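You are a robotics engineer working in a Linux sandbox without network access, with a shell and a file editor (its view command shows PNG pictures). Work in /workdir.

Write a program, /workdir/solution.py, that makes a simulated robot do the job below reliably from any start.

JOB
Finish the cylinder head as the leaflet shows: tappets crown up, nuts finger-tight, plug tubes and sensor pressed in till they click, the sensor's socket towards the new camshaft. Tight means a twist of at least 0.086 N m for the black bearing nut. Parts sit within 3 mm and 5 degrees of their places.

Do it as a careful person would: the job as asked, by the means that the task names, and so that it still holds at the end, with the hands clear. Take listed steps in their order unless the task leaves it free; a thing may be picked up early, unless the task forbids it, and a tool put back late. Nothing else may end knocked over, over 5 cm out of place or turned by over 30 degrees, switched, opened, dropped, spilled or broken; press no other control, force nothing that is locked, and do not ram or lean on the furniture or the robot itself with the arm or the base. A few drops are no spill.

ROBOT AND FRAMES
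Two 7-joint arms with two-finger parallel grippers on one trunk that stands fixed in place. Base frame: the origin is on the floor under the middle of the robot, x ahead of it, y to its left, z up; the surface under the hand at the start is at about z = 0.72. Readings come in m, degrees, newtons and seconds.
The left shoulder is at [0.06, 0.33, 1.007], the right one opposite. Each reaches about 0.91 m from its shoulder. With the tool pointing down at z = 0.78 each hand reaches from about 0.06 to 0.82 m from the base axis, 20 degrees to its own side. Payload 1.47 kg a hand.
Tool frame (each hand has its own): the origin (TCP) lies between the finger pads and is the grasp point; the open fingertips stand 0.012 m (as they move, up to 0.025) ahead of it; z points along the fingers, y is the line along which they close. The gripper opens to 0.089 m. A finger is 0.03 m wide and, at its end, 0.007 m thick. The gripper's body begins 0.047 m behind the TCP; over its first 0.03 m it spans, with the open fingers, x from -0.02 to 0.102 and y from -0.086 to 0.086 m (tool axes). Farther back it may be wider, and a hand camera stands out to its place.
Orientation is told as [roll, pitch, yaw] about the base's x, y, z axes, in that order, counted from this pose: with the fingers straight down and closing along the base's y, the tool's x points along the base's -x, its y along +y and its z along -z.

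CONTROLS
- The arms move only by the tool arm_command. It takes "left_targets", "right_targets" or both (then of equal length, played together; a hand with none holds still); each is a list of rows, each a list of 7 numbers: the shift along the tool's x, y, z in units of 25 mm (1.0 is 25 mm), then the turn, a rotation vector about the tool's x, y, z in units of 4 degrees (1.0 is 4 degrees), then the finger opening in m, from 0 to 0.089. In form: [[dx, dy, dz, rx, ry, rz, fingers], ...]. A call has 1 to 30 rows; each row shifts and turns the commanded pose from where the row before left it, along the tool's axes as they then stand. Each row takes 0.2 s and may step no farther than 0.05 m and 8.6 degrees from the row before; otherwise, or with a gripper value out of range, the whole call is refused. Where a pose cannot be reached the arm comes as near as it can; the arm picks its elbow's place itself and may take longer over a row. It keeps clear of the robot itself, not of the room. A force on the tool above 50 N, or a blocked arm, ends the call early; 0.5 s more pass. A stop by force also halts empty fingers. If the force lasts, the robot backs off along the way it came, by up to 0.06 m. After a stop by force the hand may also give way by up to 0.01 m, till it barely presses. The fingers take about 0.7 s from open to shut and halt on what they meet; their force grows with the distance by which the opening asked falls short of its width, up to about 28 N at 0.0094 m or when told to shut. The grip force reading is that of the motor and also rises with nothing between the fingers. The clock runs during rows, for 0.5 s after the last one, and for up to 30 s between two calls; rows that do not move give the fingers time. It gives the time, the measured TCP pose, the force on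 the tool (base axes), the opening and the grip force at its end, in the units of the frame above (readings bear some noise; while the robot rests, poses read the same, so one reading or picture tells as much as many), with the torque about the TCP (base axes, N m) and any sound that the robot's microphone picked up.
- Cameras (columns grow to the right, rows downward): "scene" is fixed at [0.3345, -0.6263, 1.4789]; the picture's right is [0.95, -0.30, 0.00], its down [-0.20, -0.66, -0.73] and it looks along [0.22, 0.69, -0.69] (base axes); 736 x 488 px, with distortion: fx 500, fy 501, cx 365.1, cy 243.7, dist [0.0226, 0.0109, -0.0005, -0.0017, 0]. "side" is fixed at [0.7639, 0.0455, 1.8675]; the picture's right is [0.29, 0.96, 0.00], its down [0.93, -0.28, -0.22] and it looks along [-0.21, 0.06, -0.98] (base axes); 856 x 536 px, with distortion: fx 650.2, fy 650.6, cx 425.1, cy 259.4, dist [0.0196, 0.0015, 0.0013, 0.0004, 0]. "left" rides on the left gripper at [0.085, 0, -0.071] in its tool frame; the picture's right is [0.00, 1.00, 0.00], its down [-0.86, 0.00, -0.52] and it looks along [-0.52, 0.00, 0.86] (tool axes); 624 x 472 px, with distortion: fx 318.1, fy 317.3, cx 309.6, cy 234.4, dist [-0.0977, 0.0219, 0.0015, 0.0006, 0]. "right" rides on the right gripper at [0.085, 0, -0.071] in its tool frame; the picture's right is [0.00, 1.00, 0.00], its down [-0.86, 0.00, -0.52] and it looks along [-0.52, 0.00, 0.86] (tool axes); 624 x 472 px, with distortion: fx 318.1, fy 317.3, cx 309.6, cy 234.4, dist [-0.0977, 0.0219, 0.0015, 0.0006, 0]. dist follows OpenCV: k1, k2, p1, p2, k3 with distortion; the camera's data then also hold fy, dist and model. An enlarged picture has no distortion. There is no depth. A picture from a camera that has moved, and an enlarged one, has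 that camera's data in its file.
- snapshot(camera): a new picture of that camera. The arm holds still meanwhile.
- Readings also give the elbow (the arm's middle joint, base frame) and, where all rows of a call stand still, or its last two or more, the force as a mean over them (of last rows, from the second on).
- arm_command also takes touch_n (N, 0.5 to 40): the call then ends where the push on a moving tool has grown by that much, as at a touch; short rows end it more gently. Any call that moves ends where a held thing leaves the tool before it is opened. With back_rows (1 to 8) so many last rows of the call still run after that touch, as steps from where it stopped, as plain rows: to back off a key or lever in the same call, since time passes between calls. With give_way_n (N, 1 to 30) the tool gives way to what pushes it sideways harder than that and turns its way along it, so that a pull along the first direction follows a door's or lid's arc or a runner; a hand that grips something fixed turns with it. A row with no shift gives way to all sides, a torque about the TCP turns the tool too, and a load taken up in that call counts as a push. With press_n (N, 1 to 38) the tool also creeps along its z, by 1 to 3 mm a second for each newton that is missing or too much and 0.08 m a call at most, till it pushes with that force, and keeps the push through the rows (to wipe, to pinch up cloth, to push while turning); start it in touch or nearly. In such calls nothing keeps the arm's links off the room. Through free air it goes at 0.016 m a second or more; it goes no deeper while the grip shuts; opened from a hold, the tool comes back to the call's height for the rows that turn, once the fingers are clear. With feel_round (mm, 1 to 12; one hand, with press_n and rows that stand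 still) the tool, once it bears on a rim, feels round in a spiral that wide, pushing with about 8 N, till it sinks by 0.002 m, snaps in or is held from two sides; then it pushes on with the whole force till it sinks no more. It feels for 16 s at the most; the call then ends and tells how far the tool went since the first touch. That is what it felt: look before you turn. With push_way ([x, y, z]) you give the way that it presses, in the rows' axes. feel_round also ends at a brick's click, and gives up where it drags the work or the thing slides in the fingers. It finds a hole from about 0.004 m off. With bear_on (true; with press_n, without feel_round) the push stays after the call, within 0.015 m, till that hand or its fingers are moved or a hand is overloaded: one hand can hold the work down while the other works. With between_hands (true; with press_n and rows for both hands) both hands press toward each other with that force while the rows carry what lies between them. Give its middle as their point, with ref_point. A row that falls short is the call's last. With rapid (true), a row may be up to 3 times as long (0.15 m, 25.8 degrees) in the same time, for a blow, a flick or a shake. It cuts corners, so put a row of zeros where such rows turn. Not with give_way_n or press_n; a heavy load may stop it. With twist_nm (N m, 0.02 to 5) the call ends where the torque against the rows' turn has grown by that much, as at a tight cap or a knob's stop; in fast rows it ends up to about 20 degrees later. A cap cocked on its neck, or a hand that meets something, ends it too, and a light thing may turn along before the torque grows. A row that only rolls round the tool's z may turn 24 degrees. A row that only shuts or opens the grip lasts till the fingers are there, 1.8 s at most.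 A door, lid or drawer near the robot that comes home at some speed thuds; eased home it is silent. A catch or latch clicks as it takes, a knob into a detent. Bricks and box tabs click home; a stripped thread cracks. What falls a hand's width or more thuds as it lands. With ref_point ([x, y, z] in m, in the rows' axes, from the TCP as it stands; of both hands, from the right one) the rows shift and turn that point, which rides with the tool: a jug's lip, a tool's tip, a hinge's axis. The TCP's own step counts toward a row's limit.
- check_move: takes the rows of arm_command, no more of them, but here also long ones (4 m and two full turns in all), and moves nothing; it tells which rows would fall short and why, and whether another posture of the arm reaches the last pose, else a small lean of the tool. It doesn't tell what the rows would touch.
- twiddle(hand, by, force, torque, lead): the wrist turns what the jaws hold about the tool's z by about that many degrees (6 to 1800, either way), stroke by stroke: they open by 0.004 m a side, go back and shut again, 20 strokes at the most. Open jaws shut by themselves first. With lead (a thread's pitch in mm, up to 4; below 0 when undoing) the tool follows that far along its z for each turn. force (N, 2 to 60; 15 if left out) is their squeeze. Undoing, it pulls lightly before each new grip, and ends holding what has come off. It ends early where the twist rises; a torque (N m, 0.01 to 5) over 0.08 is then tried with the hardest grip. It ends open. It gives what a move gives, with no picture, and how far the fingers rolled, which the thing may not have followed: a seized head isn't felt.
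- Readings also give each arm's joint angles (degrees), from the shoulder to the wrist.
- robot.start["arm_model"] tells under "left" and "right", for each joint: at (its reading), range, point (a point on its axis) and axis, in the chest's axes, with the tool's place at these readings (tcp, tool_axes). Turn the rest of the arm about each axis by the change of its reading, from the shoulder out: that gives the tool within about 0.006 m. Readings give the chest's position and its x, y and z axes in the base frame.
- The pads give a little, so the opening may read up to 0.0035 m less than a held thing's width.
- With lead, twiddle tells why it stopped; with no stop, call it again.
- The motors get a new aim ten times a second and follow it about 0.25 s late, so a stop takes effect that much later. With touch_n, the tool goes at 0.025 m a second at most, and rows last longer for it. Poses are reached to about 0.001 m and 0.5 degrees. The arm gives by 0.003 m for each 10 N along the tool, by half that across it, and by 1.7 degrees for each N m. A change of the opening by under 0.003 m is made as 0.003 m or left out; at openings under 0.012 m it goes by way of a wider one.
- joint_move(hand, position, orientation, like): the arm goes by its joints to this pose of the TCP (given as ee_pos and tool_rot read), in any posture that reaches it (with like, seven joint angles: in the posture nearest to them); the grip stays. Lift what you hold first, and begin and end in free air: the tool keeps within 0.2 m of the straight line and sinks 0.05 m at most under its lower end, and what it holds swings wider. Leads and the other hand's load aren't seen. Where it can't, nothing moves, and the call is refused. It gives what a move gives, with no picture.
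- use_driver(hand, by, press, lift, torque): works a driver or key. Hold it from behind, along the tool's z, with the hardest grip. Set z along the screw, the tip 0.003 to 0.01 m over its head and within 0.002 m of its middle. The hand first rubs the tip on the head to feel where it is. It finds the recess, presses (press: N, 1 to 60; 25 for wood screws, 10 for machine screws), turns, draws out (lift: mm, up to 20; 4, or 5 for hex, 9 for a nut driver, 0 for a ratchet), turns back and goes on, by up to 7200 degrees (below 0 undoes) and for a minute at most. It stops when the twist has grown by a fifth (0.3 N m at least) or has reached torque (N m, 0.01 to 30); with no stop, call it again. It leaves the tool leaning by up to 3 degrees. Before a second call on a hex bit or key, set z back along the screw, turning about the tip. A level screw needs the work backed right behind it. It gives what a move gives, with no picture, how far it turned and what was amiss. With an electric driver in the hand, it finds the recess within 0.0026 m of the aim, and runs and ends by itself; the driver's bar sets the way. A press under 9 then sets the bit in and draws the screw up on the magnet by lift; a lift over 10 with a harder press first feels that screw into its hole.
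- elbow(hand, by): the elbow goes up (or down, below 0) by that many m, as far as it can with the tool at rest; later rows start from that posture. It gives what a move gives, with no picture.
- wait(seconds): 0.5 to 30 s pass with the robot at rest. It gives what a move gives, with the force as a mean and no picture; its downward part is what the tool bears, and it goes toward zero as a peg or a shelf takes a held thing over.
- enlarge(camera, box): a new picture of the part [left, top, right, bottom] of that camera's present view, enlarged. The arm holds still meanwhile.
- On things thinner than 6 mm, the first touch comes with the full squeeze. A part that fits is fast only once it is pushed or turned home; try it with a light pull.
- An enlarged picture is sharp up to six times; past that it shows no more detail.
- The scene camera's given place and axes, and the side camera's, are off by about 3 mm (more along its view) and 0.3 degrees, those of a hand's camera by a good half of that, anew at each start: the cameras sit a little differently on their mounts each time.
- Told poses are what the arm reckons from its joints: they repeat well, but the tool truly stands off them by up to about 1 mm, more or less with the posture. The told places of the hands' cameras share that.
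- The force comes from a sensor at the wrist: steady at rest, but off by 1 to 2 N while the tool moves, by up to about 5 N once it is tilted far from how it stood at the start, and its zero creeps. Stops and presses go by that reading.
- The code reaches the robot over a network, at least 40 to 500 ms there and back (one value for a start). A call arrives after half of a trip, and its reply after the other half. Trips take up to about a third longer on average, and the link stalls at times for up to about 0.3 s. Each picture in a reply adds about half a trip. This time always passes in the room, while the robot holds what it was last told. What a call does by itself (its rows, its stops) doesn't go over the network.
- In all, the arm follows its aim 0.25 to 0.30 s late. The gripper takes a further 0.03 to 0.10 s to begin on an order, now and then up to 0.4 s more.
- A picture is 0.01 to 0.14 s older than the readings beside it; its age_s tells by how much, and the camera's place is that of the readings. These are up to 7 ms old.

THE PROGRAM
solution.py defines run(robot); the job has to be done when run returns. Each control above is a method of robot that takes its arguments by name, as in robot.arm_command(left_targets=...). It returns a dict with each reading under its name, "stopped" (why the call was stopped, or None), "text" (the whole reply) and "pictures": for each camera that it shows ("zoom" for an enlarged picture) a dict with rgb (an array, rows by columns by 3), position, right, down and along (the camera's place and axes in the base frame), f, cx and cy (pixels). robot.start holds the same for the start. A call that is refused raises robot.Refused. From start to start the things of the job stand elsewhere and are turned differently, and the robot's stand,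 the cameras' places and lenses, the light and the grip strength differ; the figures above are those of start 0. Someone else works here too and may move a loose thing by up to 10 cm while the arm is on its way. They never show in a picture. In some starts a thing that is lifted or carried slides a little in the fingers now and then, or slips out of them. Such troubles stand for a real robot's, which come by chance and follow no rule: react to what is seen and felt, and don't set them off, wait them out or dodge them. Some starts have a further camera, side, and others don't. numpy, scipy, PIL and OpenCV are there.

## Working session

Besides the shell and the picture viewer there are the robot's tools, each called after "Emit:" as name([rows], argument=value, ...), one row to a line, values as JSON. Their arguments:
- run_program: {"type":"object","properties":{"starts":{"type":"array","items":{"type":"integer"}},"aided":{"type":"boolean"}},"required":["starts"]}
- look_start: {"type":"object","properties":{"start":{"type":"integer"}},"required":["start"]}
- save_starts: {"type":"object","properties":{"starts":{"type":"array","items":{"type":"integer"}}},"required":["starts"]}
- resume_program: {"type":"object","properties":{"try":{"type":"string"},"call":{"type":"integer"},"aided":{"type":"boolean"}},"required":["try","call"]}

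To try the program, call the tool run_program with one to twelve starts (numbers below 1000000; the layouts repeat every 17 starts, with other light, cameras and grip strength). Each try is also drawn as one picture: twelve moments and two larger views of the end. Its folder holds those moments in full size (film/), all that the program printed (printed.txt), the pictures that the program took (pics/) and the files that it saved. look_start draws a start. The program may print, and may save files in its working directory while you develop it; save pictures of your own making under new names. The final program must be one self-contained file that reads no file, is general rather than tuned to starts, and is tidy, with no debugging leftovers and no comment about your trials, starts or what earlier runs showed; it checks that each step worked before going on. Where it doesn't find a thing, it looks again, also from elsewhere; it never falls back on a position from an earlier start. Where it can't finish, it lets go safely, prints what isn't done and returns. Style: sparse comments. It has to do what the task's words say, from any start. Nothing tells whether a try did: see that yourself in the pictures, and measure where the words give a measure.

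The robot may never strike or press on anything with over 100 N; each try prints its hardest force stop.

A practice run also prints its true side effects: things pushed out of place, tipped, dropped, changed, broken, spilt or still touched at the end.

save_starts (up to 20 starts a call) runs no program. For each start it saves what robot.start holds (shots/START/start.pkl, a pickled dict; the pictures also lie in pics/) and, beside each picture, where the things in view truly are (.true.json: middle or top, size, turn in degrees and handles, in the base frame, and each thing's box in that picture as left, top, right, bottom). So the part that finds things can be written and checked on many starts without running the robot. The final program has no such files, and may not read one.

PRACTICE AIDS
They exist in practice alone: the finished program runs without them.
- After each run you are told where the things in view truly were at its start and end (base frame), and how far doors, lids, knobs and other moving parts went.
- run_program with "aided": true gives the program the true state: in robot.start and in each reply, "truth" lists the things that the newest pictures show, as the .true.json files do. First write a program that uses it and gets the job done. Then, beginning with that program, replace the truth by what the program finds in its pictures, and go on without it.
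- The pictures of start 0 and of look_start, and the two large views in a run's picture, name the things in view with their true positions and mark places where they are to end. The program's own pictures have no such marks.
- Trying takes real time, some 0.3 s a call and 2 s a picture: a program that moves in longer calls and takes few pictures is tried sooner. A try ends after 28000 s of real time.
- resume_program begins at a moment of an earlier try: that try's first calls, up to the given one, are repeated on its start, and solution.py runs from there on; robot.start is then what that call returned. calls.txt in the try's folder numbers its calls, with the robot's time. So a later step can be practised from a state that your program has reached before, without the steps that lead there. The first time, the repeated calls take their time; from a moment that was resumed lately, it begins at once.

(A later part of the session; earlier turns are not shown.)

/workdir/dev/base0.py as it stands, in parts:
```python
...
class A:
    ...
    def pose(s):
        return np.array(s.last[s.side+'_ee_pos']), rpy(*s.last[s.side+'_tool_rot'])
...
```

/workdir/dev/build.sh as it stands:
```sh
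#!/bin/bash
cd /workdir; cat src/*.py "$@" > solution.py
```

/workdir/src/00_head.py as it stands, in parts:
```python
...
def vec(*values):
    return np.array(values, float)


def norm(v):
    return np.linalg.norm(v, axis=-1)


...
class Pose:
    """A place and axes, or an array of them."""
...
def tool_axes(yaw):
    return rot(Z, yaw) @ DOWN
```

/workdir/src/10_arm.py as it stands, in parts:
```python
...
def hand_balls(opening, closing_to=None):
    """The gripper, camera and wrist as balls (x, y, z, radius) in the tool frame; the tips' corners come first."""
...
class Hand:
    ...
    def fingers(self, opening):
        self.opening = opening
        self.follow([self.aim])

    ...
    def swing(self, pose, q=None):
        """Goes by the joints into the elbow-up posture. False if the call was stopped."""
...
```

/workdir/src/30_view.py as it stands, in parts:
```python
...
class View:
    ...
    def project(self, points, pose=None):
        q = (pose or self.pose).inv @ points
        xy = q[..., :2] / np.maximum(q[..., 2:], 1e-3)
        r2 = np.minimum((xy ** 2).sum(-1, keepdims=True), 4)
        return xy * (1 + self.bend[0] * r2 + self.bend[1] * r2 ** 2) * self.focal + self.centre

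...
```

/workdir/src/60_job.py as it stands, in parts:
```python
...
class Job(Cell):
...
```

```bash
cd /workdir; cat src/40_cell.py src/50_planning.py
```

```text
# ---------------------------------------------------------------- the workplace

HEAD_SOLIDS = ([brick((-114, 100), (-147, 147), (0, DECK - 0.5)), brick((-110, 98), (-170, 170), (0, 14))]
               + [brick(INLET + vec(*xs), (y - 8, y + 8), (DECK, top))
                  for y in SADDLES for xs, top in (((-30, -12), 95), ((-12, 12), 83), ((12, 30), 95))]
               + [brick((24, 84), (y - 8, y + 8), (DECK, 116)) for y in SADDLES]
               + [post(4, 95, 128.6, *at, 12) for at in STUDS] + [post(8, 116, 127, *at, 12) for at in EXHAUST_STUDS])
EXHAUST_CAM = [lying(post(*size, 54, 95, 16)) for size in ((12, -140, 160), (27, 157, 166), *[(20, y - 6, y + 6) for _, y in BORES])]
HEAD_SHAPE = Shape(HEAD_SOLIDS + EXHAUST_CAM, spacing=100)
LEAFLET_SLOPE = 59.7
LEAFLET_SHAPE = Shape([brick((-2, 305), (-213, 213), (-12, 2))], spacing=500)
NEAR_EDGE, FAR_EDGE, SIDE_EDGE = -0.265, 0.435, 0.65
COUNT = {CAMSHAFT: 1, SENSOR: 1, BLOCK: 1, TUBE: 3, TAPPET: 6, CAP: 3, NUT: 6}
SURE = {CAMSHAFT: 0.28, SENSOR: 0.33, BLOCK: 0.42, TUBE: 0.33, TAPPET: 0.45, CAP: 0.42, NUT: 0.4}


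class Thing:
    def __init__(self, kind, pose, fitted=False):
        self.kind, self.pose, self.fitted = kind, pose, fitted

    @property
    def middle(self):
        return self.pose @ self.kind.middle

    def overlaps(self, bodies, share=0.3):
        return clearance(placed(self.kind.balls * [1, 1, 1, share], self.pose)[None], bodies)[0] < 0

    def bodies(self):
        return [(roller if self.kind is CAMSHAFT else body)(corners / MM, self.pose) for corners in self.kind.shape.solids]


class Cell:
    """What is known about the bench, and the ways of looking at it."""

    def __init__(self, robot):
        self.robot = robot
        self.left, self.right = self.hands = Hand(robot, "left"), Hand(robot, "right")
        self.head = Pose([0.6, 0, BENCH])
        self.head_for = {}
        self.things, self.screens = [], []
        self.doubt, self.dice = 0, np.random.default_rng(0)
        self.fixed = [body(brick((-200, 170), (-500, 500), (0, 730)))]
        self.unknown = [body(brick((250, 1200), (-900, 900), (600, 900))), body(brick((750, 1200), (-900, 900), (600, 1020)))]

    def obstacles(self, without=(), floor=True):
        bench = [body(brick((-900, 900), (-900, 900), (-100, 0)), self.head)] * floor
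        return self.fixed + self.unknown + bench + [b for t in self.things if t not in without for b in t.bodies()]

    def parking(self, hand):
        side = 1 if hand is self.left else -1
        return Pose([0.33, side * max(0.36, side * self.head_for.get(self.right, Pose([0, -0.1 * side, 0])).p[1] + 0.45), 1.13],
                    tool_axes(180))

    def other(self, hand):
        return self.right if hand is self.left else self.left

    def parked_arm(self, hand):
        pose = self.parking(hand)
        return hand.bodies(pose, hand.chain.solve(pose[None])[0][0])

    def go(self, hand, pose):
        """Takes the hand to the pose, after the other one has made room."""
        other = self.other(hand)
        for mover, goal, still in ((other, self.parking(other), hand), (hand, pose, other)):
            if norm(mover.aim.p - goal.p) > 0.0005 or angle_between(mover.aim.R, goal.R) > 0.2:
                route = plan_route(mover, goal, self.obstacles([mover.held]) + still.bodies(still.pose, still.q))
                if route is None:
                    raise Trouble(f"no clear way for the {mover.side} arm")
                rise, legs, fall = route
                done = mover.follow(rise) and all(map(mover.cross, legs)) and mover.follow(fall)
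                if not done or norm(mover.pose.p - goal.p) > 0.01:
                    raise Trouble(f"the {mover.side} arm was stopped on its way ({mover.stopped})")

    def vantage(self, hand, target, height, yaws=np.arange(0, 360, 20)):
        """The tool pose for a look at the target from as straight above as the arm can, and its cost."""
        pulls, turns = [a.ravel() for a in np.meshgrid(np.arange(0, 0.4, 0.02), yaws)]
        eyes = target + height * Z + pulls[:, None] * unit((hand.chain.shoulder - target) * [1, 1, 0])
        R = aligning(tool_axes(turns) @ SIGHT, unit(target - eyes)) @ tool_axes(turns)
        poses = Pose(eyes - R @ LENS.p, R)
        q, slack = hand.chain.solve(poses)
        room = clearance(hand.balls(poses, q), self.obstacles([hand.held]) + self.parked_arm(self.other(hand)))
        costs = 20 * pulls + 0.1 * np.abs(q[:, 6] - hand.q[6]) + 100 * ((slack < 4) | (room < 0.03))
        return poses[costs.argmin()], costs.min()

    def look_down(self, target, height, points, hand=None, **options):
        hand = hand or min(self.hands, key=lambda h: norm(h.chain.shoulder - target) + 0.1 * norm(h.pose.p - target))
        pose, cost = self.vantage(hand, target, height, **options)
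        if cost > 50:
            raise Trouble("no place to look from")
        self.go(hand, pose)
        return enlarged(hand, points, self.screens)

    def find_head(self):
        for hand in (self.right, self.left):
            hand.swing(self.parking(hand))
        for x, y in ((0.57, 0), (0.6, 0.2), (0.6, -0.2), (0.45, 0)):
            target = vec(x, y, BENCH + DECK * MM)
            view = self.look_down(target, 0.46, around(target, 0.26), self.right if y <= 0 else self.left)
            poses = search([view], DECK_SHAPE, rest(0), np.arange(-30, 31, 1.5), target - 0.3, target + 0.3,
                           target[2] + 0.002, 1.5 * MM, most=5)
            fits = [refine([view], DECK_SHAPE, pose) for pose in poses]
            self.head, quality = max(fits, key=lambda fit: fit[1], default=(self.head, 0))
            if quality > 0.6:
                break
        else:
            raise Trouble("the cylinder head was not found")
        self.unknown = [body(brick((-270, 440), (-650, 650), (0, 66)), self.head),
                        body(brick((160, 440), (-650, 650), (0, 160)), self.head),
                        body(brick((240, 440), (-650, 650), (0, 290)), self.head)]
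        for hand in (self.right, self.left):
            self.calibrate(hand)
        self.head = self.head_for[self.right].towards(self.head_for[self.left], 0.5)
        self.head.p[2] = BENCH
        walls = [brick((-900, 900), (SIDE_EDGE / MM, 900), (0, 1500)), brick((FAR_EDGE / MM, 900), (-900, 900), (0, 1500))]
        self.fixed += [body(corners, self.head) for corners in HEAD_SOLIDS + walls]
        self.fixed += [roller(corners, self.head) for corners in EXHAUST_CAM]
        self.screens.append((HEAD_SHAPE, self.head))

    def calibrate(self, hand):
        """Finds how the camera sits on the hand, from views of the deck from all sides."""
        target, views = self.head @ vec(-0.002, 0.04, DECK * MM), []
        corners = self.head @ (np.array([(x, y, DECK) for x in (-42, 38) for y in (-97, 142)]) * MM)
        for yaw, height in ((270, 0.24), (180, 0.33), (90, 0.24), (180, 0.22), (30, 0.27), (330, 0.27)):
            if self.vantage(hand, target, height, yaw + vec(0, -15, 15))[1] < 50:
                views.append(self.look_down(target, height, corners, hand, yaws=yaw + vec(0, -15, 15)))
                views[-1].screens.append((HEAD_SHAPE, self.head))

        mount, place = freedoms((1.5,) * 3, (0.2,) * 3), freedoms((3, 3, 0.3), (0, 0, 0.5))

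        def model(x, view):
            return self.head.varied(x[6:] @ place), view.told @ Pose().varied(x[:6] @ mount)
        x, quality = adjust(views, DECK_SHAPE, model, 10, 0.003)
        if quality < 0.5:
            raise Trouble(f"the {hand.side} camera does not show the deck clearly")
        hand.mount, self.head_for[hand] = x[:6] @ mount, self.head.varied(x[6:] @ place)

    def find_furniture(self, views, low, high):
        """The leaflet and the wooden rests."""
        plan = Plan(views, low, high, BENCH, 2 * MM)
        warmth = [np.where(seen, (image[..., 0] + 5) / (image[..., 2] + 5), np.nan) for image, seen in plan.layers]
        usual = [np.nanmedian(w[(plan.grid[..., 0] < self.head.p[0] + 0.15)]) if np.isfinite(w).any() else 1 for w in warmth]
        paper = np.any([w > 1.2 * min(np.nanmedian(usual), 0.85) for w in warmth], axis=0).astype(np.float32)
        paper *= plan.grid[..., 0] > self.head.p[0] + 0.105
        inside = np.array([(x, y, 0) for x in (3, 9, 20) for y in range(-205, 206, 10)]) * MM
        outside = np.array([(-x, y, 0) for x in (3, 9) for y in range(-205, 206, 20)]
                           + [(5, s * y, 0) for s in (-1, 1) for y in range(216, 250, 3)]) * MM
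        yaws = np.arange(-30, 31)
        scores = (plan.gather(itertools.repeat(paper), inside @ rot(Z, yaw).T)
                  - plan.gather(itertools.repeat(paper), outside @ rot(Z, yaw).T) for yaw in yaws)
        for at, k in plan.peaks(scores, 0.45, 0.1)[:1]:
            board = Pose(at, rot(Z, yaws[k]) @ rot(Y, -LEAFLET_SLOPE))
            self.fixed += [body(LEAFLET_SHAPE.solids[0] / MM, board),
                           body(brick((0, 170), (-213, 213), (0, 15)), Pose(at, rot(Z, yaws[k])))]
            self.screens.append((LEAFLET_SHAPE, board))
            self.unknown = []
        for view in views:
            view.screens += self.screens[1:]
        plan = Plan(views, low, high, BENCH + 0.012, 2 * MM)
        wood = cv2.morphologyEx(plan.where(is_wood), cv2.MORPH_OPEN, np.ones((2, 2)))
        count, labels = cv2.connectedComponents(cv2.dilate(wood, np.ones((19, 19))).astype(np.uint8))
        for label in range(1, count):
            points = plan.grid[(labels == label) & (wood > 0)][:, :2].astype(np.float32)
            (x, y), sides, yaw = cv2.minAreaRect(points)
            if 0.1 < max(sides) < 0.3 and 0.03 < min(sides) < 0.1:
                frame = Pose([x, y, BENCH], rot(Z, yaw + 90 * (sides[0] > sides[1])))
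                w, n = min(sides) / 2 / MM + 1, max(sides) / 2 / MM + 1
                self.fixed += [body(brick((-w, w), *sizes), frame) for sizes in
                               (((-n, n), (0, 12)), ((-n, 24 - n), (0, 34)), ((n - 24, n), (0, 34)))]

    def loose(self, kind):
        return [thing for thing in self.things if thing.kind is kind and not thing.fitted]

    def missing(self, kind):
        return COUNT[kind] - sum(thing.kind is kind for thing in self.things)

    def confirm(self, views):
        """Forgets the loose things that the pictures should show and do not."""
        for thing in [thing for thing in self.things if not thing.fitted and thing.pose.p[2] < BENCH + 0.068]:
            corners = around(thing.middle, 0.6 * thing.kind.radius)
            clear = [view for view in views if view.shows(corners).all()
                     and Edges(view, thing.kind.shape, thing.pose, MM).share > 0.7]
            if clear and max(refine([view], thing.kind.shape, thing.pose)[1] for view in clear) < 0.55 * SURE[thing.kind]:
                self.things.remove(thing)

    def recognise(self, views, low, high, tumbled=None):
        """Looks for the missing things in the pictures, kind by kind. The tumbled kind may lie in any way."""
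        self.confirm(views)
        for view in views:
            view.screens += [(thing.kind.shape, thing.pose) for thing in self.things]
        for kind in filter(self.missing, COUNT):
            lies = kind.rests[:None if kind is tumbled else 1 + (kind in (SENSOR, CAMSHAFT, TUBE))]
            fits = [(quality, Thing(kind, pose)) for lie in lies for quality, pose in spot(views, kind, lie, low, high)]
            larger = [b for other in self.things for b in other.bodies()] + self.fixed * (kind is NUT)
            fits = [(quality - 0.17 * thing.overlaps(larger, 1.1), thing) for quality, thing in fits]
            for _, thing in sorted((fit for fit in fits if fit[0] > SURE[kind]), key=lambda fit: -fit[0]):
                at = self.head.inv @ thing.middle
                taken = [b for other in self.things for b in other.bodies()] + self.fixed * (kind is not CAMSHAFT)
                if self.missing(kind) and at[0] > NEAR_EDGE - 0.005 and abs(at[1]) < SIDE_EDGE and not thing.overlaps(taken):
                    self.things.append(thing)
                    for view in views:
                        view.screens.append((kind.shape, thing.pose))

    def survey(self, tumbled=None, offset=0.0):
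        """Looks over the whole bench."""
        views = []
        for x, y in ((-0.12, 0.37), (0.17, 0.37), (0.17, 0), (0.17, -0.37), (-0.12, -0.37), (-0.12, 0)):
            target = self.head @ vec(x - offset, y + offset, 0.01)
            corners = target + np.array([(a, b, 0) for a in (-0.16, 0.16) for b in (-0.21, 0.21)])
            views.append(self.look_down(target, 0.49, corners, yaws=vec(180, 170, 190, 0, 10, 350)))
        low, high = self.head.p + [NEAR_EDGE - 0.015, -0.6, 0], self.head.p + [0.36, 0.6, 0]
        if not self.things:
            self.find_furniture(views, low, high)
        self.recognise(views, low, high, tumbled)

    def take_stock(self):
        for offset in (0.0, 0.06, -0.05):
            if any(map(self.missing, COUNT)):
                self.survey(offset=offset)

    def rescan(self, point, radius, tumbled=None):
        """Looks afresh at the bench round a point."""
        target = vec(*point[:2], BENCH + 0.01)
        view = self.look_down(target, min(0.2 + radius, 0.45), around(target, radius))
        self.recognise([view], target - radius, target + radius, tumbled)

    def find_again(self, thing):
        """Looks for a thing round its last known place, then farther and farther away."""
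        self.things = [other for other in self.things if other is not thing]
        for radius in (0.04, 0.12):
            if self.missing(thing.kind):
                self.rescan(thing.middle, radius + thing.kind.radius, thing.kind)
        if self.missing(thing.kind):
            self.survey(thing.kind)

    def screens_for(self, *without):
        return self.screens + [(t.kind.shape, t.pose) for t in self.things if t not in without]


# ---------------------------------------------------------------- choosing grasps

class Place:
    """Where a part is to be put; entry is how far it goes in there."""

    def __init__(self, kind, pose, entry=0.0):
        self.kind, self.pose, self.entry, self.thing = kind, pose, entry, None


class Choice:
    """For each grasp of a thing (or the present one): what it costs the hand at this pose, and the room it leaves."""

    def __init__(self, cell, hand, thing, pose, fitting=False):
        kind, bodies = thing.kind, cell.obstacles([thing], floor=False) + cell.parked_arm(cell.other(hand))
        ways, widths = (hand.grip[None], vec(hand.width)) if hand.held else (kind.grasps, kind.widths)
        tools = (pose @ kind.alike)[:, None] @ ways[None]
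        lean, cant = np.degrees(np.arccos(np.clip(-tools.R[..., 2, 2], -1, 1))), np.degrees(np.abs(tools.R[..., 2, 1]))
        costs = np.where((lean < (23 if fitting else 63)) & (cant < 23), (0.3 if fitting else 0.04) * lean + 0.2 * cant, np.inf)
        if fitting:
            costs += 4 * np.abs((cell.head.inv @ (tools.p + 0.085 * tools.R[..., 0]))[..., 1] - 0.04)
        rooms = np.zeros(costs.shape)
        for width in np.unique(widths):
            balls = hand_balls(width + 0.004, width)
            lowest = (tools.R[..., 2, :] @ balls[:8, :3].T).min(-1) + tools.p[..., 2] - BENCH
            costs[(widths == width) & (lowest < 0.0018)] = np.inf
            chosen = np.isfinite(costs) & (widths == width)
            if chosen.any():
                spheres = placed(balls, tools[chosen])
                rooms[chosen] = np.minimum(*[clearance(spheres + [0, 0, up, 0], bodies, 0.008) for up in (0, 0.012)])
                costs[chosen] += 300 * np.maximum(0, 0.004 - lowest[chosen])
                costs[chosen] += np.where((spheres[:, 8:, 2] - spheres[:, 8:, 3]).min(1) < BENCH + 0.001, np.inf, 0)
        costs += np.where(rooms < 0.0007, np.inf, (0.008 - rooms) ** 2 / 0.0035 ** 2)
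        chosen = np.isfinite(costs)
        if chosen.any():
            keys = np.round(np.c_[tools.p[chosen] / 0.02, 20 * tools.R[chosen].reshape(-1, 9)]).astype(int)
            _, first, back = np.unique(keys, axis=0, return_index=True, return_inverse=True)
            low = tools[chosen][first]
            q, slack = hand.chain.solve(low)
            slack = np.minimum(slack, hand.chain.solve(low.moved(0.08 * Z), q)[1])
            slack[clearance(hand.chain.balls(q), bodies) < 0.02] = -1
            roll = np.maximum(0, np.degrees(np.abs(q[:, 6])) - 100)
            costs[chosen] += np.where(slack < 2, np.inf, 0.15 * np.maximum(0, 12 - slack) + 0.02 * roll)[back.ravel()]
        costs += cell.doubt * (cell.dice.random() + cell.dice.random(costs.shape))
        best = costs.argmin(0), np.arange(costs.shape[1])
        self.hand, self.costs, self.rooms, self.turns = hand, costs[best], rooms[best], kind.alike[best[0]]


class Move:
    """One hand takes a thing by one grasp and puts it in a place."""

    def __init__(self, thing, place, begin, end):
        costs = begin.costs + end.costs + thing.kind.costs
        k = costs.argmin()
        self.thing, self.place, self.hand, self.cost = thing, place, begin.hand, costs[k]
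        self.grasp, self.width = thing.kind.grasps[k], thing.kind.widths[k]
        self.pick_turn, self.place_turn = begin.turns[k], end.turns[k]
        self.pick_opening, self.place_opening = [min(WIDE, self.width + 2 * np.clip(c.rooms[k] / 2 + 0.002, 0.0025, 0.006))
                                                 for c in (begin, end)]


def stopovers(cell, thing):
    """Places on the way, for a change of grip or of hand."""
    kind = thing.kind
    xs, ys = np.meshgrid(np.arange(NEAR_EDGE + 0.06, 0.15, 0.02), np.arange(-0.5, 0.5, 0.02))
    spots = cell.head @ np.c_[xs.ravel(), ys.ravel(), np.full(xs.size, 0.03)]
    room = clearance(np.c_[spots, np.full(len(spots), 0.03 + kind.radius)][:, None], cell.obstacles([thing], floor=False))
    far = np.array([norm((spots - hand.chain.shoulder)[:, :2]) for hand in cell.hands])
    chosen = []
    for costs in (far.max(0), np.abs(far.min(0) - 0.45) + 0.3 * norm(spots - thing.middle)):
        costs = costs + 3 * (0.04 - room) + 9 * (room < 0) + 2 * np.maximum(0, 0.34 - spots[:, 0])
        for _ in range(2):
            chosen.append(spots[costs.argmin()] * [1, 1, 0])
            costs[norm(spots - spots[costs.argmin()]) < 0.12] += 9
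    places = []
    if kind is SENSOR:
        places += [Place(kind, Pose(block.pose @ (0.02 * Z), rot(Z, yaw)))
                   for block in cell.loose(BLOCK) for yaw in range(0, 360, 45)]
    for lie in kind.rests:
        upright = abs(lie.R[2, 2]) > 0.99
        for yaw in range(0, (kind.period or 1) if upright else 360, 45):
            pose = Pose(R=rot(Z, yaw)) @ lie
            places += [Place(kind, pose.moved(at - (pose @ kind.middle) * [1, 1, 0])) for at in chosen[::1 if upright else 2]]
    return places


def plan_move(cell, things, goal):
    """The next move towards the goal: the thing goes there directly, or by as few stopovers as can be."""
    known = {}

    def choice(hand, where, thing):
        if (hand, where) not in known:
            known[hand, where] = Choice(cell, hand, thing, where.pose, where is goal)
        return known[hand, where]

    def link(thing, begin, end):
        return min((Move(thing, end, choice(hand, begin, thing), choice(hand, end, thing)) for hand in cell.hands
                    if np.isfinite(choice(hand, end, thing).costs).any()), key=lambda m: m.cost, default=None)

    direct = [move for move in (link(thing, thing, goal) for thing in things) if move and np.isfinite(move.cost)]
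    if direct:
        return min(direct, key=lambda move: move.cost)
    for thing in things:
        places, ahead = stopovers(cell, thing), {goal: 0.0}
        for _ in range(3):
            costs = {place: min(link(thing, place, end).cost + cost for end, cost in ahead.items()) for place in places
                     if any(link(thing, place, end) for end in ahead)}
            ahead = dict(sorted(((p, c) for p, c in costs.items() if np.isfinite(c)), key=lambda item: item[1])[:24])
            moves = [(move.cost + cost, move) for place, cost in ahead.items()
                     if (move := link(thing, thing, place)) and np.isfinite(move.cost)]
            if moves:
                return min(moves, key=lambda item: item[0])[1]
    raise Trouble(f"no way to bring a {goal.kind.name} to its place")
```

```bash
cd /workdir; cat src/60_job.py dev/d0.py dev/lib.py dev/res.py dev/restore.py dev/m.py
```

```text
# ---------------------------------------------------------------- the job

PITCH, TIGHT = 1.25, 0.125


class Job(Cell):
    def __init__(self, robot):
        super().__init__(robot)
        self.places = []

    def lay_out(self):
        for kind, spots, height, entry in (
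                (TAPPET, BORES, 56.4, 13.6), (SENSOR, [SENSOR_HOLE], DECK, 13.6), (CAMSHAFT, [(INLET, 0)], 95.3, 48),
                (CAP, [(INLET, y) for y in SADDLES], 96, 33), (NUT, STUDS, 116, 13), (TUBE, WELLS, 56.4, 13.6)):
            self.places += [Place(kind, self.head @ Pose(vec(*at, height) * MM), entry * MM) for at in spots]

    def pick(self, move):
        hand, thing, kind = move.hand, move.thing, move.thing.kind
        hand.opening = move.pick_opening
        self.go(hand, (thing.pose @ move.pick_turn @ move.grasp).moved(0.07 * Z))
        hand.fingers(move.pick_opening)
        view = enlarged(hand, around(thing.middle, kind.radius + 0.008), self.screens_for(thing))
        free = freedoms((5, 3, 1.5), (0.5, 6, 2), thing.pose.R) if kind is CAMSHAFT else SLIDE
        pose, quality = refine([view], kind.shape, thing.pose, free)
        if quality < 0.9 * SURE[kind] or norm(pose @ kind.middle - thing.middle) > 0.005:
            raise Trouble(f"the {kind.name} is not where it was")
        if not kind.period:
            pose = Pose(pose.p, aligning(thing.pose.R[:, 2], pose.R[:, 2]) @ thing.pose.R)
        thing.pose = pose @ move.pick_turn
        tool = thing.pose @ move.grasp
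        hand.line(tool.moved(0.05 * Z))
        hand.settle(tool.moved(0.05 * Z), 0.0006)
        if not hand.shift(-0.05 * Z, 0.005, touch_n=4):
            hand.shift(0.05 * Z, 0.01)
            raise Trouble(f"the fingers met something at the {kind.name}")
        hand.settle(tool, 0.0004)
        hand.fingers(0.0)
        if not -0.0045 < hand.width - move.width < 0.0035:
            hand.fingers(move.pick_opening)
            hand.shift(0.05 * Z, 0.01)
            raise Trouble(f"the fingers did not close well on the {kind.name}")
        grip = thing.pose.inv @ hand.pose
        hand.held, hand.held_width, hand.grip = thing, hand.width, grip @ Pose((grip.inv @ move.grasp).p * Y)
        if not hand.shift(0.05 * Z, 0.01):
            raise Trouble(f"the {kind.name} did not come up with the hand")

    def see_grip(self, hand):
        """Measures how the part sits in the fingers. Gives its pose."""
        kind, guess = hand.held.kind, hand.pose @ hand.grip.inv
        view = enlarged(hand, around(guess @ kind.middle, 1.2 * kind.radius + 0.005))
        free = freedoms((0.7, 1, 0.7), (4 * (kind is CAMSHAFT), 0.7, 0), hand.pose.R)
        pose, best = refine([view], kind.shape, guess, free, 0.0015)
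        best += 0.06
        free = freedoms((2, 1, 2), (4 * (kind is CAMSHAFT), 4, 0), hand.pose.R)
        for x, z, pitch in itertools.product((0, -4, 4), (0, 4, 8, -4), (0, -10, 10)):
            slid = hand.pose @ Pose(vec(x, 0, z + 15) * MM, rot(Y, pitch)) @ Pose(-15 * MM * Z) @ hand.grip.inv
            other, quality = refine([view], kind.shape, slid, free)
            quality -= 6 * norm(other @ kind.middle - guess @ kind.middle) + 0.003 * angle_between(other.R, guess.R)
            if quality > best:
                pose, best = other, quality
        hand.grip = pose.inv @ hand.pose
        return pose

    def see_deck(self, hand, place):
        """The place as this hand sees it from where it is."""
        head, lens = self.head_for[hand], hand.lens
        screens = self.screens_for(hand.held) + [(hand.held.kind.shape, hand.pose @ hand.grip.inv)] if hand.held else []
        lens.pose = hand.pose @ LENS
        marks = head @ DECK_SHAPE.outline(head, lens.pose.p, screens + [(finger_shape(hand.width), hand.pose)])[0]
        marks = marks[lens.shows(marks, 10)]
        if len(marks) > 60:
            nearest = marks[np.argsort(norm(marks - place.pose.p))[:170]]
            view = enlarged(hand, np.vstack([nearest - 0.004, nearest + 0.004]), screens)
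            seen, quality = refine([view], DECK_SHAPE, head, freedoms((0.5, 0.5, 0.3), (0, 0, 0.05)), 0.0015, whole=False)
            head = seen if quality > 0.4 else head
        return head @ self.head.inv @ place.pose

    def lower(self, hand, tool, entry, force):
        """Brings the held part down until it bears. Gives how far it stays above its goal."""
        above = tool.moved((entry + 0.003) * Z)
        if not (hand.line(above.moved(0.008 * Z), 0.01) and hand.line(above, 0.004, touch_n=5)):
            return hand.pose.p[2] - tool.p[2]
        hand.settle(above, 0.0002)
        if entry < 0.02 or hand.shift(-(entry - 0.003) * Z, 0.004, touch_n=force):
            hand.shift((tool.p[2] - hand.pose.p[2] - 0.007) * Z, 0.002, touch_n=force)
        return hand.pose.p[2] - tool.p[2]

    def release(self, hand, opening):
        hand.held.pose, hand.held = hand.pose @ hand.grip.inv, None
        hand.fingers(opening)

    def set_down(self, hand, pose, opening, anyhow=False):
        """Puts the held part on the bench, or the sensor upright into the wooden block."""
        thing = hand.held
        self.go(hand, (pose @ hand.grip).moved(0.06 * Z))
        self.see_grip(hand)
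        in_block = thing.kind is SENSOR and pose.R[2, 2] > 0.9 and self.loose(BLOCK)
        if in_block:
            block = min(in_block, key=lambda b: norm(b.pose.p - pose.p))
            view = enlarged(hand, around(block.middle, 0.035),
                            self.screens_for(block, thing) + [(SENSOR_SHAPE, hand.pose @ hand.grip.inv)])
            seen, quality = refine([view], BLOCK_SHAPE, block.pose)
            if quality < 0.7 * SURE[BLOCK] and not anyhow:
                raise Trouble("the wooden block is not where it was")
            block.pose, pose = seen, Pose(seen @ (0.02 * Z), pose.R)
        tool = pose @ hand.grip
        if self.lower(hand, tool, 0.014, 5) > 0.004 and in_block:
            hand.feel(8, 4)
        if hand.pose.p[2] - tool.p[2] > 0.004 and not anyhow:
            hand.shift(0.04 * Z, 0.01)
            raise Trouble(f"the {thing.kind.name} cannot be set down there")
        self.release(hand, opening)
        hand.lift(0.06)

    def insert(self, move):
        """Brings the held part into its place, as far as it goes with a light push. Gives the place as seen."""
        hand, place, kind = move.hand, move.place, move.place.kind
        hover = max(place.entry + 0.02, BENCH + 0.145 - place.pose.p[2])
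        allowed = {NUT: 0.0115, SENSOR: 0.0085, TUBE: 0.008}.get(kind, 0.002)
        turn = move.place_turn
        for _ in range(3):
            self.go(hand, (place.pose @ turn @ hand.grip).moved(hover * Z))
            before = hand.pose @ hand.grip.inv
            now = self.see_grip(hand)
            if norm(now.p - before.p) > 0.002 or angle_between(now.R, before.R) > 4:
                choice = Choice(self, hand, hand.held, place.pose, fitting=True)
                if not np.isfinite(choice.costs[0]):
                    raise Trouble(f"the {kind.name} has slid too far in the fingers")
                turn = choice.turns[0]
                self.go(hand, (place.pose @ turn @ hand.grip).moved(hover * Z))
            goal = self.see_deck(hand, place)
            tool = goal @ turn @ hand.grip
            gap = self.lower(hand, tool, place.entry, 12)
            for width in (1.5, 4):
                if allowed < gap < place.entry + 0.003:
                    hand.feel(10, width)
                    gap = hand.pose.p[2] - tool.p[2]
            if gap < allowed:
                return goal
            hand.lift(max(0.025, hover - gap))
        raise Trouble(f"the {kind.name} does not go into its place")

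    def press_home(self, hand, goal, top):
        """Presses on the part with the shut fingertips. Gives how far its top stays above where it should be."""
        tool = Pose(goal @ ((top + tip_reach(0.012)) * Z), tool_axes(heading(hand.pose.R[:, 1]) - 90))
        hand.lift(max(0.025, tool.p[2] + 0.022 - hand.aim.p[2]))
        hand.fingers(0.012)
        hand.line(tool.moved(0.014 * Z), 0.01)
        hand.settle(tool.moved(0.014 * Z), 0.0005)
        hand.shift(-0.03 * Z, 0.0012, touch_n=27)
        hand.rest(3)
        return hand.pose.p[2] - tool.p[2]

    def screw_down(self, hand, goal):
        """Runs the nut down its stud and tightens it. False if it did not end tight on the cap."""
        height = (hand.pose @ hand.grip.inv).p[2] - goal.p[2]
        seated = hand.pose.p[2] - height
        upright = Pose([*goal.p[:2], hand.pose.p[2]], tool_axes(heading(hand.pose.R[:, 1]) - 90))
        if norm(upright.p - hand.pose.p) > 0.0015 or angle_between(upright.R, hand.pose.R) > 2.5:
            self.release(hand, 0.021)
            hand.line(upright, 0.004)
            hand.settle(upright)
        hand.held = None
        for _ in range(6):
            turns = (hand.pose.p[2] - seated + 0.002) / MM / PITCH
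            if turns < 0.3:
                break
            hand.twiddle(by=float(min(1800, 360 * turns)), force=15, torque=TIGHT, lead=PITCH)
            if hand.stopped:
                return "twist" in hand.stopped and hand.pose.p[2] - seated < 0.002
        return False

    def sits(self, hand, place):
        """Where the part at this place is seen to be, and how clearly."""
        kind, goal = place.kind, self.head_for[hand] @ self.head.inv @ place.pose
        view = enlarged(hand, around(goal @ kind.middle, kind.radius + 0.012), self.screens_for(place.thing))
        free = freedoms((0.5, 2 if kind is CAMSHAFT else 0.5, 2), (1.5, 1.5, 12 if kind is NUT else 2))
        fits = [refine([view], kind.shape, goal.moved(up * Z) @ Pose(R=rot(Z, yaw)), free, 0.002, whole=False)
                for up in np.arange(0, 0.015, 0.0035) for yaw in ((0, 20, 40) if kind is NUT else (0,))]
        pose, quality = max(fits, key=lambda fit: fit[1] - 15 * abs(fit[0].p[2] - goal.p[2])
                            - 0.02 * np.degrees(np.arccos(min(1, fit[0].R[2, 2]))))
        return self.head @ self.head_for[hand].inv @ pose, quality

    def fit(self, move):
        hand, place, thing, kind = move.hand, move.place, move.thing, move.place.kind
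        goal = self.insert(move)
        done, clicks = True, hand.clicks
        if kind is NUT:
            done = self.screw_down(hand, goal)
        elif kind in (SENSOR, TUBE):
            hand.shift(-0.014 * Z, 0.0012, touch_n=15)
            self.release(hand, move.place_opening)
            done = self.press_home(hand, goal, np.vstack(kind.shape.solids)[:, 2].max()) < 0.0015
        else:
            self.release(hand, move.place_opening)
        hand.lift(max(0.04, BENCH + 0.17 - hand.aim.p[2]))
        hand.fingers(0.07)
        thing.pose, place.thing = place.pose, thing
        pose, quality = self.sits(hand, place)
        thing.fitted = True

    def recover(self, move):
        """Puts back what the hand still holds, and looks how things stand."""
        hand, thing = move.hand, move.thing
        if hand.held:
            try:
                self.set_down(hand, thing.pose, move.pick_opening, anyhow=True)
            except Trouble:
                if hand.held:
                    raise
        if thing.kind is not SENSOR or thing.pose.R[2, 2] < 0.9 or self.doubt > 2:
            self.find_again(thing)
        if move.place not in self.places:
            self.rescan(move.place.pose.p, 0.13)

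    def fill(self, place):
        kind, last, self.doubt = place.kind, None, 0
        for _ in range(14):
            for offset in (0.0, 0.05, -0.05):
                if not self.loose(kind):
                    self.survey(kind, offset)
            if not self.loose(kind):
                raise Trouble(f"a {kind.name} was not found")
            move = plan_move(self, sorted(self.loose(kind), key=lambda thing: thing is not last), place)
            try:
                self.pick(move)
                if move.place is place:
                    return self.fit(move)
                self.set_down(move.hand, move.place.pose @ move.place_turn, move.place_opening)
                last = move.thing
            except Trouble as trouble:
                print(f"Trying again: {trouble}.")
                self.doubt += 1
                self.recover(move)
        raise Trouble(f"a {kind.name} could not be fitted")

    def withdraw(self):
        for hand in self.hands:
            if hand.held:
                hand.shift(-0.25 * Z, 0.005, touch_n=4)
                self.release(hand, min(WIDE, hand.width + 0.01))
                hand.shift(0.06 * Z, 0.01)
        lower = min(self.hands, key=lambda hand: hand.pose.p[2])
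        self.go(lower, self.parking(lower))


def run(robot):
    job = Job(robot)
    try:
        job.find_head()
        job.take_stock()
        job.lay_out()
        for place in job.places:
            job.fill(place)
    except (Trouble, robot.Refused) as trouble:
        left = [place.kind.name for place in job.places if not place.thing]
        print(f"Stopped: {trouble}. Not done:", ", ".join(f"{left.count(n)} x {n}" for n in dict.fromkeys(left)) or "all")
    try:
        job.withdraw()
    except (Trouble, robot.Refused) as trouble:
        print(f"The hands are not parked: {trouble}.")


# ======== dev
GO_ON=True
import pickle, time, sys, traceback
def mm(v): return np.round(np.asarray(v)*1000,1).tolist()
def dg(R): return np.round(np.degrees(rotvec(R)),1).tolist()
_n=[0]; _calls=[0]; _last={}; _t0=time.time()
def log(*a,f='log.txt'):
    with open(f,'a') as o: o.write(' '.join(map(str,a))+'\n')
_print=print
def print(*a): _print(*a); log('!!!',f'#{_calls[0]}',*a)
def shot(v,items,tag,gain=1.5):
    im=np.ascontiguousarray(np.clip(255*(v.image[...,::-1]/255.)**(1/gain),0,255).astype(np.uint8))
    for sh,pose in items:
        for u in v.project(pose@sh.outline(pose,v.pose.p,v.screens)[0]):
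            if np.all(np.abs(u)<5000): cv2.circle(im,tuple(np.round(u*16).astype(int).tolist()),12,(0,255,0),-1,cv2.LINE_AA,4)
    cv2.putText(im,f'#{_calls[0]} {tag}',(2,18),0,0.65,(255,255,0),2); cv2.imwrite(f'o{_calls[0]:04d}.jpg',im)
class Spy:
    def __init__(s,r): s.r=r; s.start=r.start; s.Refused=r.Refused
    def __getattr__(s,name):
        def call(**k):
            try: r=getattr(s.r,name)(**k)
            except s.Refused as e: log('REFUSED',name,str(e)[:200]); raise
            _calls[0]+=1
            side=k.get('hand') or k.get('camera') or ('left' if 'left_targets' in k else 'right'); rows=k.get(side+'_targets')
            opts={a:b for a,b in k.items() if a not in ('hand','camera','like','position','orientation','box','push_way') and 'targets' not in a}
            if name=='enlarge': log(f"#{_calls[0]} zoom {side[0]} p{mm(r[side+'_ee_pos'])} r{r[side+'_tool_rot']} w{r[side+'_gripper_width']*1000:.1f}",f='trace.txt')
            else:
                t=f"#{_calls[0]} {name[:5]} {side[0]} {len(rows) if rows else ''} {opts or ''} p{mm(r[side+'_ee_pos'])} r{r[side+'_tool_rot']} F{r[side+'_ft_force']} M{r[side+'_moment']} w{r[side+'_gripper_width']*1000:.1f} {r.get('heard') or ''} {r.get('fingers rolled') or ''} {(r['stopped'] or '').split('): ')[-1].split('; the comm')[0][:70]}"
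                log(t,f='trace.txt')
                if r.get('heard') or name=='twiddle' or 'feel_round' in k or (r['stopped'] and 'touch_n' not in k): log('    ',t)
            return r
        return call
_refine=refine
def refine(views,shape,pose,*a,**k):
    p,q=_refine(views,shape,pose,*a,**k); fr=sys._getframe(1); who=fr.f_code.co_name
    _last.setdefault('fits',[]).append((p,q)); _last['view']=views[0] if views else None; _last['fits']=_last['fits'][-60:]
    if who in ('pick','see_deck','set_down'):
        log(f'  #{_calls[0]} {who} q={q:.2f}',mm(p.p-pose.p),dg(p.R@pose.R.T)); shot(views[0],[(shape,p)],f'{who} {q:.2f}')
    return p,q
def wrap(cls,name,after,before=lambda *a,**k:None):
    f=getattr(cls,name)
    def g(*a,**k):
        _last['fits']=[]; b=before(*a,**k); r=f(*a,**k); after(r,b,*a,**k); return r
    setattr(cls,name,g)
def _grip(r,b,j,h):
    q=[x[1] for x in _last['fits'] if x[0] is r]; d=h.pose.R.T
    log(f'  #{_calls[0]} grip q={q[0]:.2f} q0={_last["fits"][0][1]:.2f} max={max(x[1] for x in _last["fits"]):.2f} tool:',mm(d@(r@h.held.kind.middle-b@h.held.kind.middle)),dg(d@r.R@b.R.T@d.T),f'w{h.width*1000:.1f}'); shot(_last['view'],[(h.held.kind.shape,r)],f'grip {q[0]:.2f}')
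wrap(Job,'see_grip',_grip,lambda j,h:h.pose@h.grip.inv)
wrap(Job,'lower',lambda r,b,j,h,tool,*a:log(f'  #{_calls[0]} lower',mm(h.pose.p-tool.p),h.force.tolist(),bool(h.stopped)))
wrap(Job,'press_home',lambda r,b,j,h,*a:log(f'  #{_calls[0]} pressed',mm(r),h.force.tolist()))
wrap(Job,'screw_down',lambda r,b,j,h,g:log(f'  #{_calls[0]} screwed',r,mm((h.pose@h.grip.inv).p-g.p)))
def _sits(r,b,j,h,place):
    log(f'  #{_calls[0]} sits q={r[1]:.2f}',mm(r[0].p-place.pose.p),dg(r[0].R@place.pose.R.T)); shot(_last['view'],[(place.kind.shape,j.head_for[h]@j.head.inv@r[0])],f'sits {r[1]:.2f}')
wrap(Job,'sits',_sits)
def _found(r,b,j,views,*a,**k):
    r=[t for t in j.things if t not in b]; gone=[(t.kind.name,mm(t.middle)) for t in b if t not in j.things]
    if gone: log('  gone',gone)
    for v in views: v.screens=v.screens[:3]
    log(f'  #{_calls[0]} seen',[(t.kind.name[-6:],mm(t.middle),float(round(t.pose.R[2,2],1))) for t in r] if len(r)<8 else {k.name:sum(t.kind is k for t in r) for k in SURE})
    if len(views)==1: shot(views[0],[(t.kind.shape,t.pose) for t in r],'rescan')
wrap(Job,'recognise',_found,lambda j,*a,**k:list(j.things))
wrap(Job,'lay_out',lambda r,b,j:[log(h.side,mm(h.mount[:3]),np.degrees(h.mount[3:]).round(2),mm(j.head_for[h].p)) for h in j.hands])
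_pm=plan_move
def plan_move(j,things,goal,*a):
    P=lambda x:(x.p,x.R); t=time.time()
    pickle.dump(dict(start={k:v for k,v in j.robot.start.items() if k not in ('pictures','truth')},head=P(j.head),hf=[P(j.head_for[h]) for h in j.hands],lens={h.side:{k:v for k,v in j.robot.start['pictures'][h.side].items() if k!='rgb'} for h in j.hands},mounts=[h.mount for h in j.hands],fixed=[(P(f),h,r) for f,h,r in j.fixed],
        screens=[P(p) for _,p in j.screens],filled=[j.things.index(p.thing) if p.thing in j.things else None for p in j.places],
        things=[(t.kind.name,P(t.pose),t.fitted) for t in j.things],which=[j.things.index(t) for t in things],goal=j.places.index(goal)),open(f'state{_calls[0]:04d}.pkl','wb'))
    m=_pm(j,things,goal,*a)
    log(f'#{_calls[0]} {goal.kind.name.upper()} {j.places.index(goal)}',m.hand.side,'cost',round(m.cost,1),'from',mm(m.thing.middle),'grasp',mm(m.grasp.p),dg(m.grasp.R),'' if m.place is goal else f'via {mm(m.place.pose.p)}',f'plan {time.time()-t:.0f}s T{time.time()-_t0:.0f}')
    return m
_fill=Job.fill
def fill(j,place):
    try: _fill(j,place)
    except Trouble as e:
        log('!!! SKIP',e)
        if any(h.held for h in j.hands): raise
if GO_ON: Job.fill=fill
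_run=run
def run(robot):
    try: _run(Spy(robot))
    except Exception: log(traceback.format_exc()[-900:]); raise
    log('END',_calls[0],f'T{time.time()-_t0:.0f}')
import glob, json, sys, time, pickle, numpy as np, cv2
_src=''.join(open(f).read() for f in sorted(glob.glob('/workdir/src/*.py')))
exec(compile(_src,'solution.py','exec'))
np.set_printoptions(precision=2,suppress=True,linewidth=170)
def load(f,mount=np.zeros(6)):
    j=json.load(open(f[:-4]+'.json')); j['rgb']=cv2.imread(f)[...,::-1].copy(); v=View(j,mount); v.name=f.split('/')[-1][:-4]; v.rgb=j['rgb']; return v
def draw(v,items,gain=1.0,up=1):
    im=np.ascontiguousarray(np.clip(255*(v.rgb[...,::-1]/255.)**(1/gain),0,255).astype(np.uint8))
    if up!=1: im=cv2.resize(im,None,fx=up,fy=up,interpolation=cv2.INTER_CUBIC)
    for it in items:
        sh,pose=it[:2]; P,_=sh.outline(pose,v.pose.p,v.screens)
        for u in (v.project(pose@P)+0.5)*up-0.5:
            if np.all(np.abs(u)<5000): cv2.circle(im,tuple(np.round(u*16).astype(int).tolist()),9,(0,255,0),-1,cv2.LINE_AA,4)
        if len(it)>2: cv2.putText(im,it[2],tuple((np.clip(v.project(pose.p),-999,2000)*up+[12,0]).astype(int).tolist()),0,0.45,(0,255,255),1)
    cv2.putText(im,v.name,(2,12),0,0.45,(255,255,0),1)
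    return im
def mont(ims,cols,w,out='/tmp/m.png'):
    ims=[cv2.resize(i,(w,int(w*ims[0].shape[0]/ims[0].shape[1])),interpolation=cv2.INTER_AREA) for i in ims]
    ims+= [np.zeros_like(ims[0])]*(-len(ims)%cols)
    cv2.imwrite(out,np.vstack([np.hstack(ims[i:i+cols]) for i in range(0,len(ims),cols)]))
def centre(vs,z):
    v=vs[0]; r=v.pose.R@np.r_[((v.size-1)/2-v.centre)/v.focal,1]; return v.pose.p+r*(z-v.pose.p[2])/r[2]

def mm(v): return np.round(np.asarray(v)*1000,1).tolist()
def dg(R): return np.round(np.degrees(rotvec(R)),1).tolist()
log=print
def blob(f):
    import os
    d=pickle.load(open(f,'rb')); d['start']['pictures']={}
    for side in ('left','right'):
        j=json.load(open(os.path.dirname(f)+f'/pics/000_{side}.json')) if 'lens' not in d else d['lens'][side]
        d['start']['pictures'][side]=j
    return d
exec(open('/workdir/dev/restore.py').read())
def state(f):
    d=blob(f); return restore(type('R',(),{'start':{}}),d)
def loadv(j,f,width=WIDE):
    v=load(f); tool=v.told@LENS.inv
    best=min(j.hands,key=lambda h:norm(h.chain.shoulder-v.told.p)); v=load(f,best.mount); v.screens=[(finger_shape(width),tool)]+j.screens; return v
def pics(R):
    calls=[int(l.split()[0]) for l in open(R+'/calls.txt') if 'enlarge' in l]
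    fs=sorted(glob.glob(R+'/pics/*zoom.png'),key=lambda f:int(f.split('/')[-1].split('_')[0]))
    return dict(zip(calls[-len(fs):],fs))
# res.py state.pkl [experiment.py]  -> solution.py that resumes from that state (experiment defines exp(j,things,goal))
import sys,os,base64,subprocess
sys.path.insert(0,'/workdir/dev'); from lib import *
d=blob(os.path.abspath(sys.argv[1])); n=int(sys.argv[1][-8:-4])
t=open('/workdir/dev/restore.py').read()+f'''
import base64
def exp(j,things,goal):
    for p in j.places:
        if not p.thing: j.fill(p)
    j.withdraw()
'''+(open(sys.argv[2]).read() if len(sys.argv)>2 else '')+f'''
def run(robot):
    _calls[0]={n}
    try: exp(*restore(Spy(robot),pickle.loads(base64.b64decode({base64.b64encode(pickle.dumps(d))!r}))))
    except Exception: log(traceback.format_exc()[-900:])
    log('END',_calls[0],f'T{{time.time()-_t0:.0f}}')
'''
open('/tmp/tail.py','w').write(t); subprocess.run(['/workdir/dev/build.sh','dev/d0.py','/tmp/tail.py'])
def restore(R,d):
    now={k:v for k,v in R.start.items() if k not in ('pictures','arm_model')}
    R.start={**d['start'],**now}
    for p in R.start['pictures'].values(): p['rgb']=np.zeros((472,624,3),np.uint8)
    j=Job(R); j.unknown=[]; j.head=Pose(*d['head']); j.head_for={h:Pose(*p) for h,p in zip(j.hands,d['hf'])}
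    for h,m in zip(j.hands,d['mounts']): h.mount=m; h.opening=min(WIDE,h.width)
    j.screens=[(s,Pose(*p)) for s,p in zip((HEAD_SHAPE,LEAFLET_SHAPE),d['screens'])]
    j.fixed=[(Pose(*f),h,r) for f,h,r in d['fixed']]; K={k.name:k for k in SURE}; j.things=[Thing(K[n],Pose(*p),f) for n,p,f in d['things']]; j.lay_out()
    if globals().get('REFIX'):
        j.fixed=[j.fixed[0]]+[body(c,j.head) for c in HEAD_SOLIDS]+[roller(c,j.head) for c in EXHAUST_CAM]+j.fixed[REFIX:]
    for p,i in zip(j.places,d['filled']): p.thing=None if i is None else j.things[i]
    return j,[j.things[i] for i in d['which']],j.places[d['goal']]
import sys,cv2,numpy as np
# montage: m.py out cols width files...
out,cols,w=sys.argv[1],int(sys.argv[2]),int(sys.argv[3]); fs=sys.argv[4:]
ims=[]
for f in fs:
    im=cv2.imread(f); h=int(w*472/624); s=min(w/im.shape[1],h/im.shape[0]); im=cv2.resize(im,None,fx=s,fy=s,interpolation=cv2.INTER_AREA)
    c=np.zeros((h,w,3),np.uint8); c[:min(h,im.shape[0]),:min(w,im.shape[1])]=im[:h,:w]
    cv2.putText(c,f.split('/')[-1][:-4],(4,14),0,0.5,(0,255,255),1); ims.append(c)
while len(ims)%cols: ims.append(np.zeros_like(ims[0]))
cv2.imwrite(out,np.vstack([np.hstack(ims[i:i+cols]) for i in range(0,len(ims),cols)]))
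```

View /workdir/start0/pics/000_scene.png

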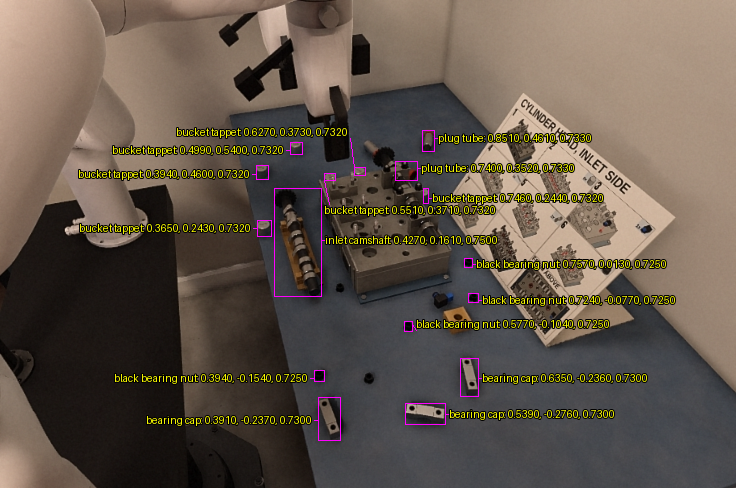

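```bash
cd /workdir; ls runs | tail -8; ls runs/020_start34 | head -30; cat runs/020_start34/log.txt | cut -c1-200 | tail -12; cat dev/t2.py dev/t3.py
```

```text
014_start5
015_start22
016_start22
017_start22
018_start22
019_start22
020_start22
020_start34
calls.txt
film
film.png
log.txt
o0056.jpg
o0065.jpg
o0066.jpg
o0075.jpg
o0080.jpg
o0090.jpg
o0091.jpg
o0105.jpg
o0111.jpg
o0120.jpg
o0121.jpg
o0134.jpg
o0140.jpg
o0148.jpg
o0149.jpg
o0160.jpg
o0164.jpg
o0172.jpg
o0173.jpg
o0185.jpg
pics
printed.txt
solution.py
state0050.pkl
state0075.pkl
state0105.pkl
  #149 see_deck q=0.79 [0.2, -0.3, 0.1] [0.0, 0.0, -0.0]
  #154 lower [0.1, 0.5, 11.3] [-0.2, 0.3, -0.8] True
     #155 arm_c l 2 {'press_n': 10, 'feel_round': 1.5} p[548.6, 174.9, 817.5] r[0.2, -0.4, 90.8] F[-2.1, 2.2, 7.1] M[-0.04, 0.11, -0.03] w28.1   
  #160 sits q=0.74 [0.2, -0.3, 0.0] [0.3, 0.4, 0.0]
#160 TAPPET 4 left cost 5.7 from [395.2, 460.1, 732.0] grasp [-4.0, 0.0, 42.0] [0.0, 180.0, 0.0]  plan 2s T178
  #164 pick q=0.74 [-1.4, 0.5, 0.0] [0.0, 0.0, 3.0]
  #172 grip q=0.70 q0=0.70 max=0.70 tool: [0.4, -0.0, -0.0] [0.0, 0.2, 0.0] w27.6
  #173 see_deck q=0.78 [0.0, -0.4, -0.0] [0.0, 0.0, 0.0]
  #180 lower [0.4, 0.2, -0.2] [-0.2, 0.9, 0.3] True
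  #185 sits q=0.72 [-0.0, -0.3, 0.0] [-0.5, 0.5, -0.1]
!!! #185 Stopped: no way to bring a tappet to its place. Not done: 1 x tappet, 1 x sensor, 1 x camshaft, 3 x bearing cap, 6 x nut, 3 x plug tube
END 187 T203
from lib import *
j,th,goal=state(sys.argv[1]); t=th[0]; print(mm(t.middle),mm(j.head.p)); print([(mm(f.p-j.head.p),mm(h)) for f,h,r in j.fixed[-5:-3]])
k=t.kind
for h in j.hands:
    tools=(t.pose@k.alike)[:,None]@k.grasps[None]
    lean=np.degrees(np.arccos(np.clip(-tools.R[...,2,2],-1,1))); ok=(lean<63)&(np.abs(tools.R[...,2,1])<.4)
    T=tools[ok][::7]; L=lean[ok][::7]; q,sl=h.chain.solve(T); sl2=h.chain.solve(T.moved(.08*Z),q)[1]
    room=clearance(placed(hand_balls(k.widths[0]+.004,k.widths[0]),T),j.obstacles([t],floor=False))
    for l in np.unique(L.round()):
        m=L.round()==l; g=m&(room>0.0007)
        print(h.side,l,m.sum(),g.sum(),'slack',sl[m].max().round(),sl2[m].max().round(),'with room',np.minimum(sl,sl2)[g].max().round() if g.any() else None)
import lib; lib.REFIX=-7
from lib import *
j,th,goal=state(sys.argv[1]); t=th[0]; h=j.left; B=j.obstacles([t],floor=False); balls=hand_balls(.032,.028)
for yaw in range(0,360,15):
    T=Pose(t.pose.p+[0,0,.042],tool_axes(yaw)); S=placed(balls,T[None])[0]
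    g=np.array([clearance(S[:,None],[b]) for b in B]); bi,si=np.unravel_index(g.argmin(),g.shape)
    q,sl=h.chain.solve(T[None]); print(yaw,mm(g.min()),mm(B[bi][0].p-j.head.p),mm(balls[si]),sl.round(),np.degrees(q[0,3]).round())
for d in (0,.01,.02,.03,.04,.05): print(h.chain.solve(Pose(t.pose.p+[d,0,.042],tool_axes(180))[None])[1].round(),end=' ')
```

```bash
cd /workdir; cat > /tmp/g.py <<'E'
def run(robot):
    j=Job(robot); h=j.right
    sc=View(robot.start['pictures']['scene'])
    p=sc.pose.p+sc.pose.R[:,2]*0.55
    for yaw in (-17+180,-17+90,):
        h.swing(Pose([p[0],p[1],p[2]-0.1],tool_axes(yaw)))
        for w in (0.032,):
            h.fingers(w)
            uv=sc.project(h.pose@vec(0.0,0,-0.09)); 
            r=robot.enlarge(camera='scene',box=[int(uv[0]-165),int(uv[1]-110),int(uv[0]+165),int(uv[1]+110)])
            v=View(r['pictures']['zoom']); im=np.ascontiguousarray(np.clip(255*(r['pictures']['zoom']['rgb'][...,::-1]/255.)**(1/1.6),0,255).astype(np.uint8))
            for b in hand_balls(w)[8:]:
                if b[3]>0.005:
                    c=h.pose@b[:3]; u=v.project(c); cv2.circle(im,tuple(u.astype(int).tolist()),int(b[3]*v.focal[0]/norm(c-v.pose.p)),(0,255,0),1)
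            cv2.imwrite(f'g{yaw}.png',im)
E
dev/build.sh /tmp/g.py
```

```text
(no output)
```

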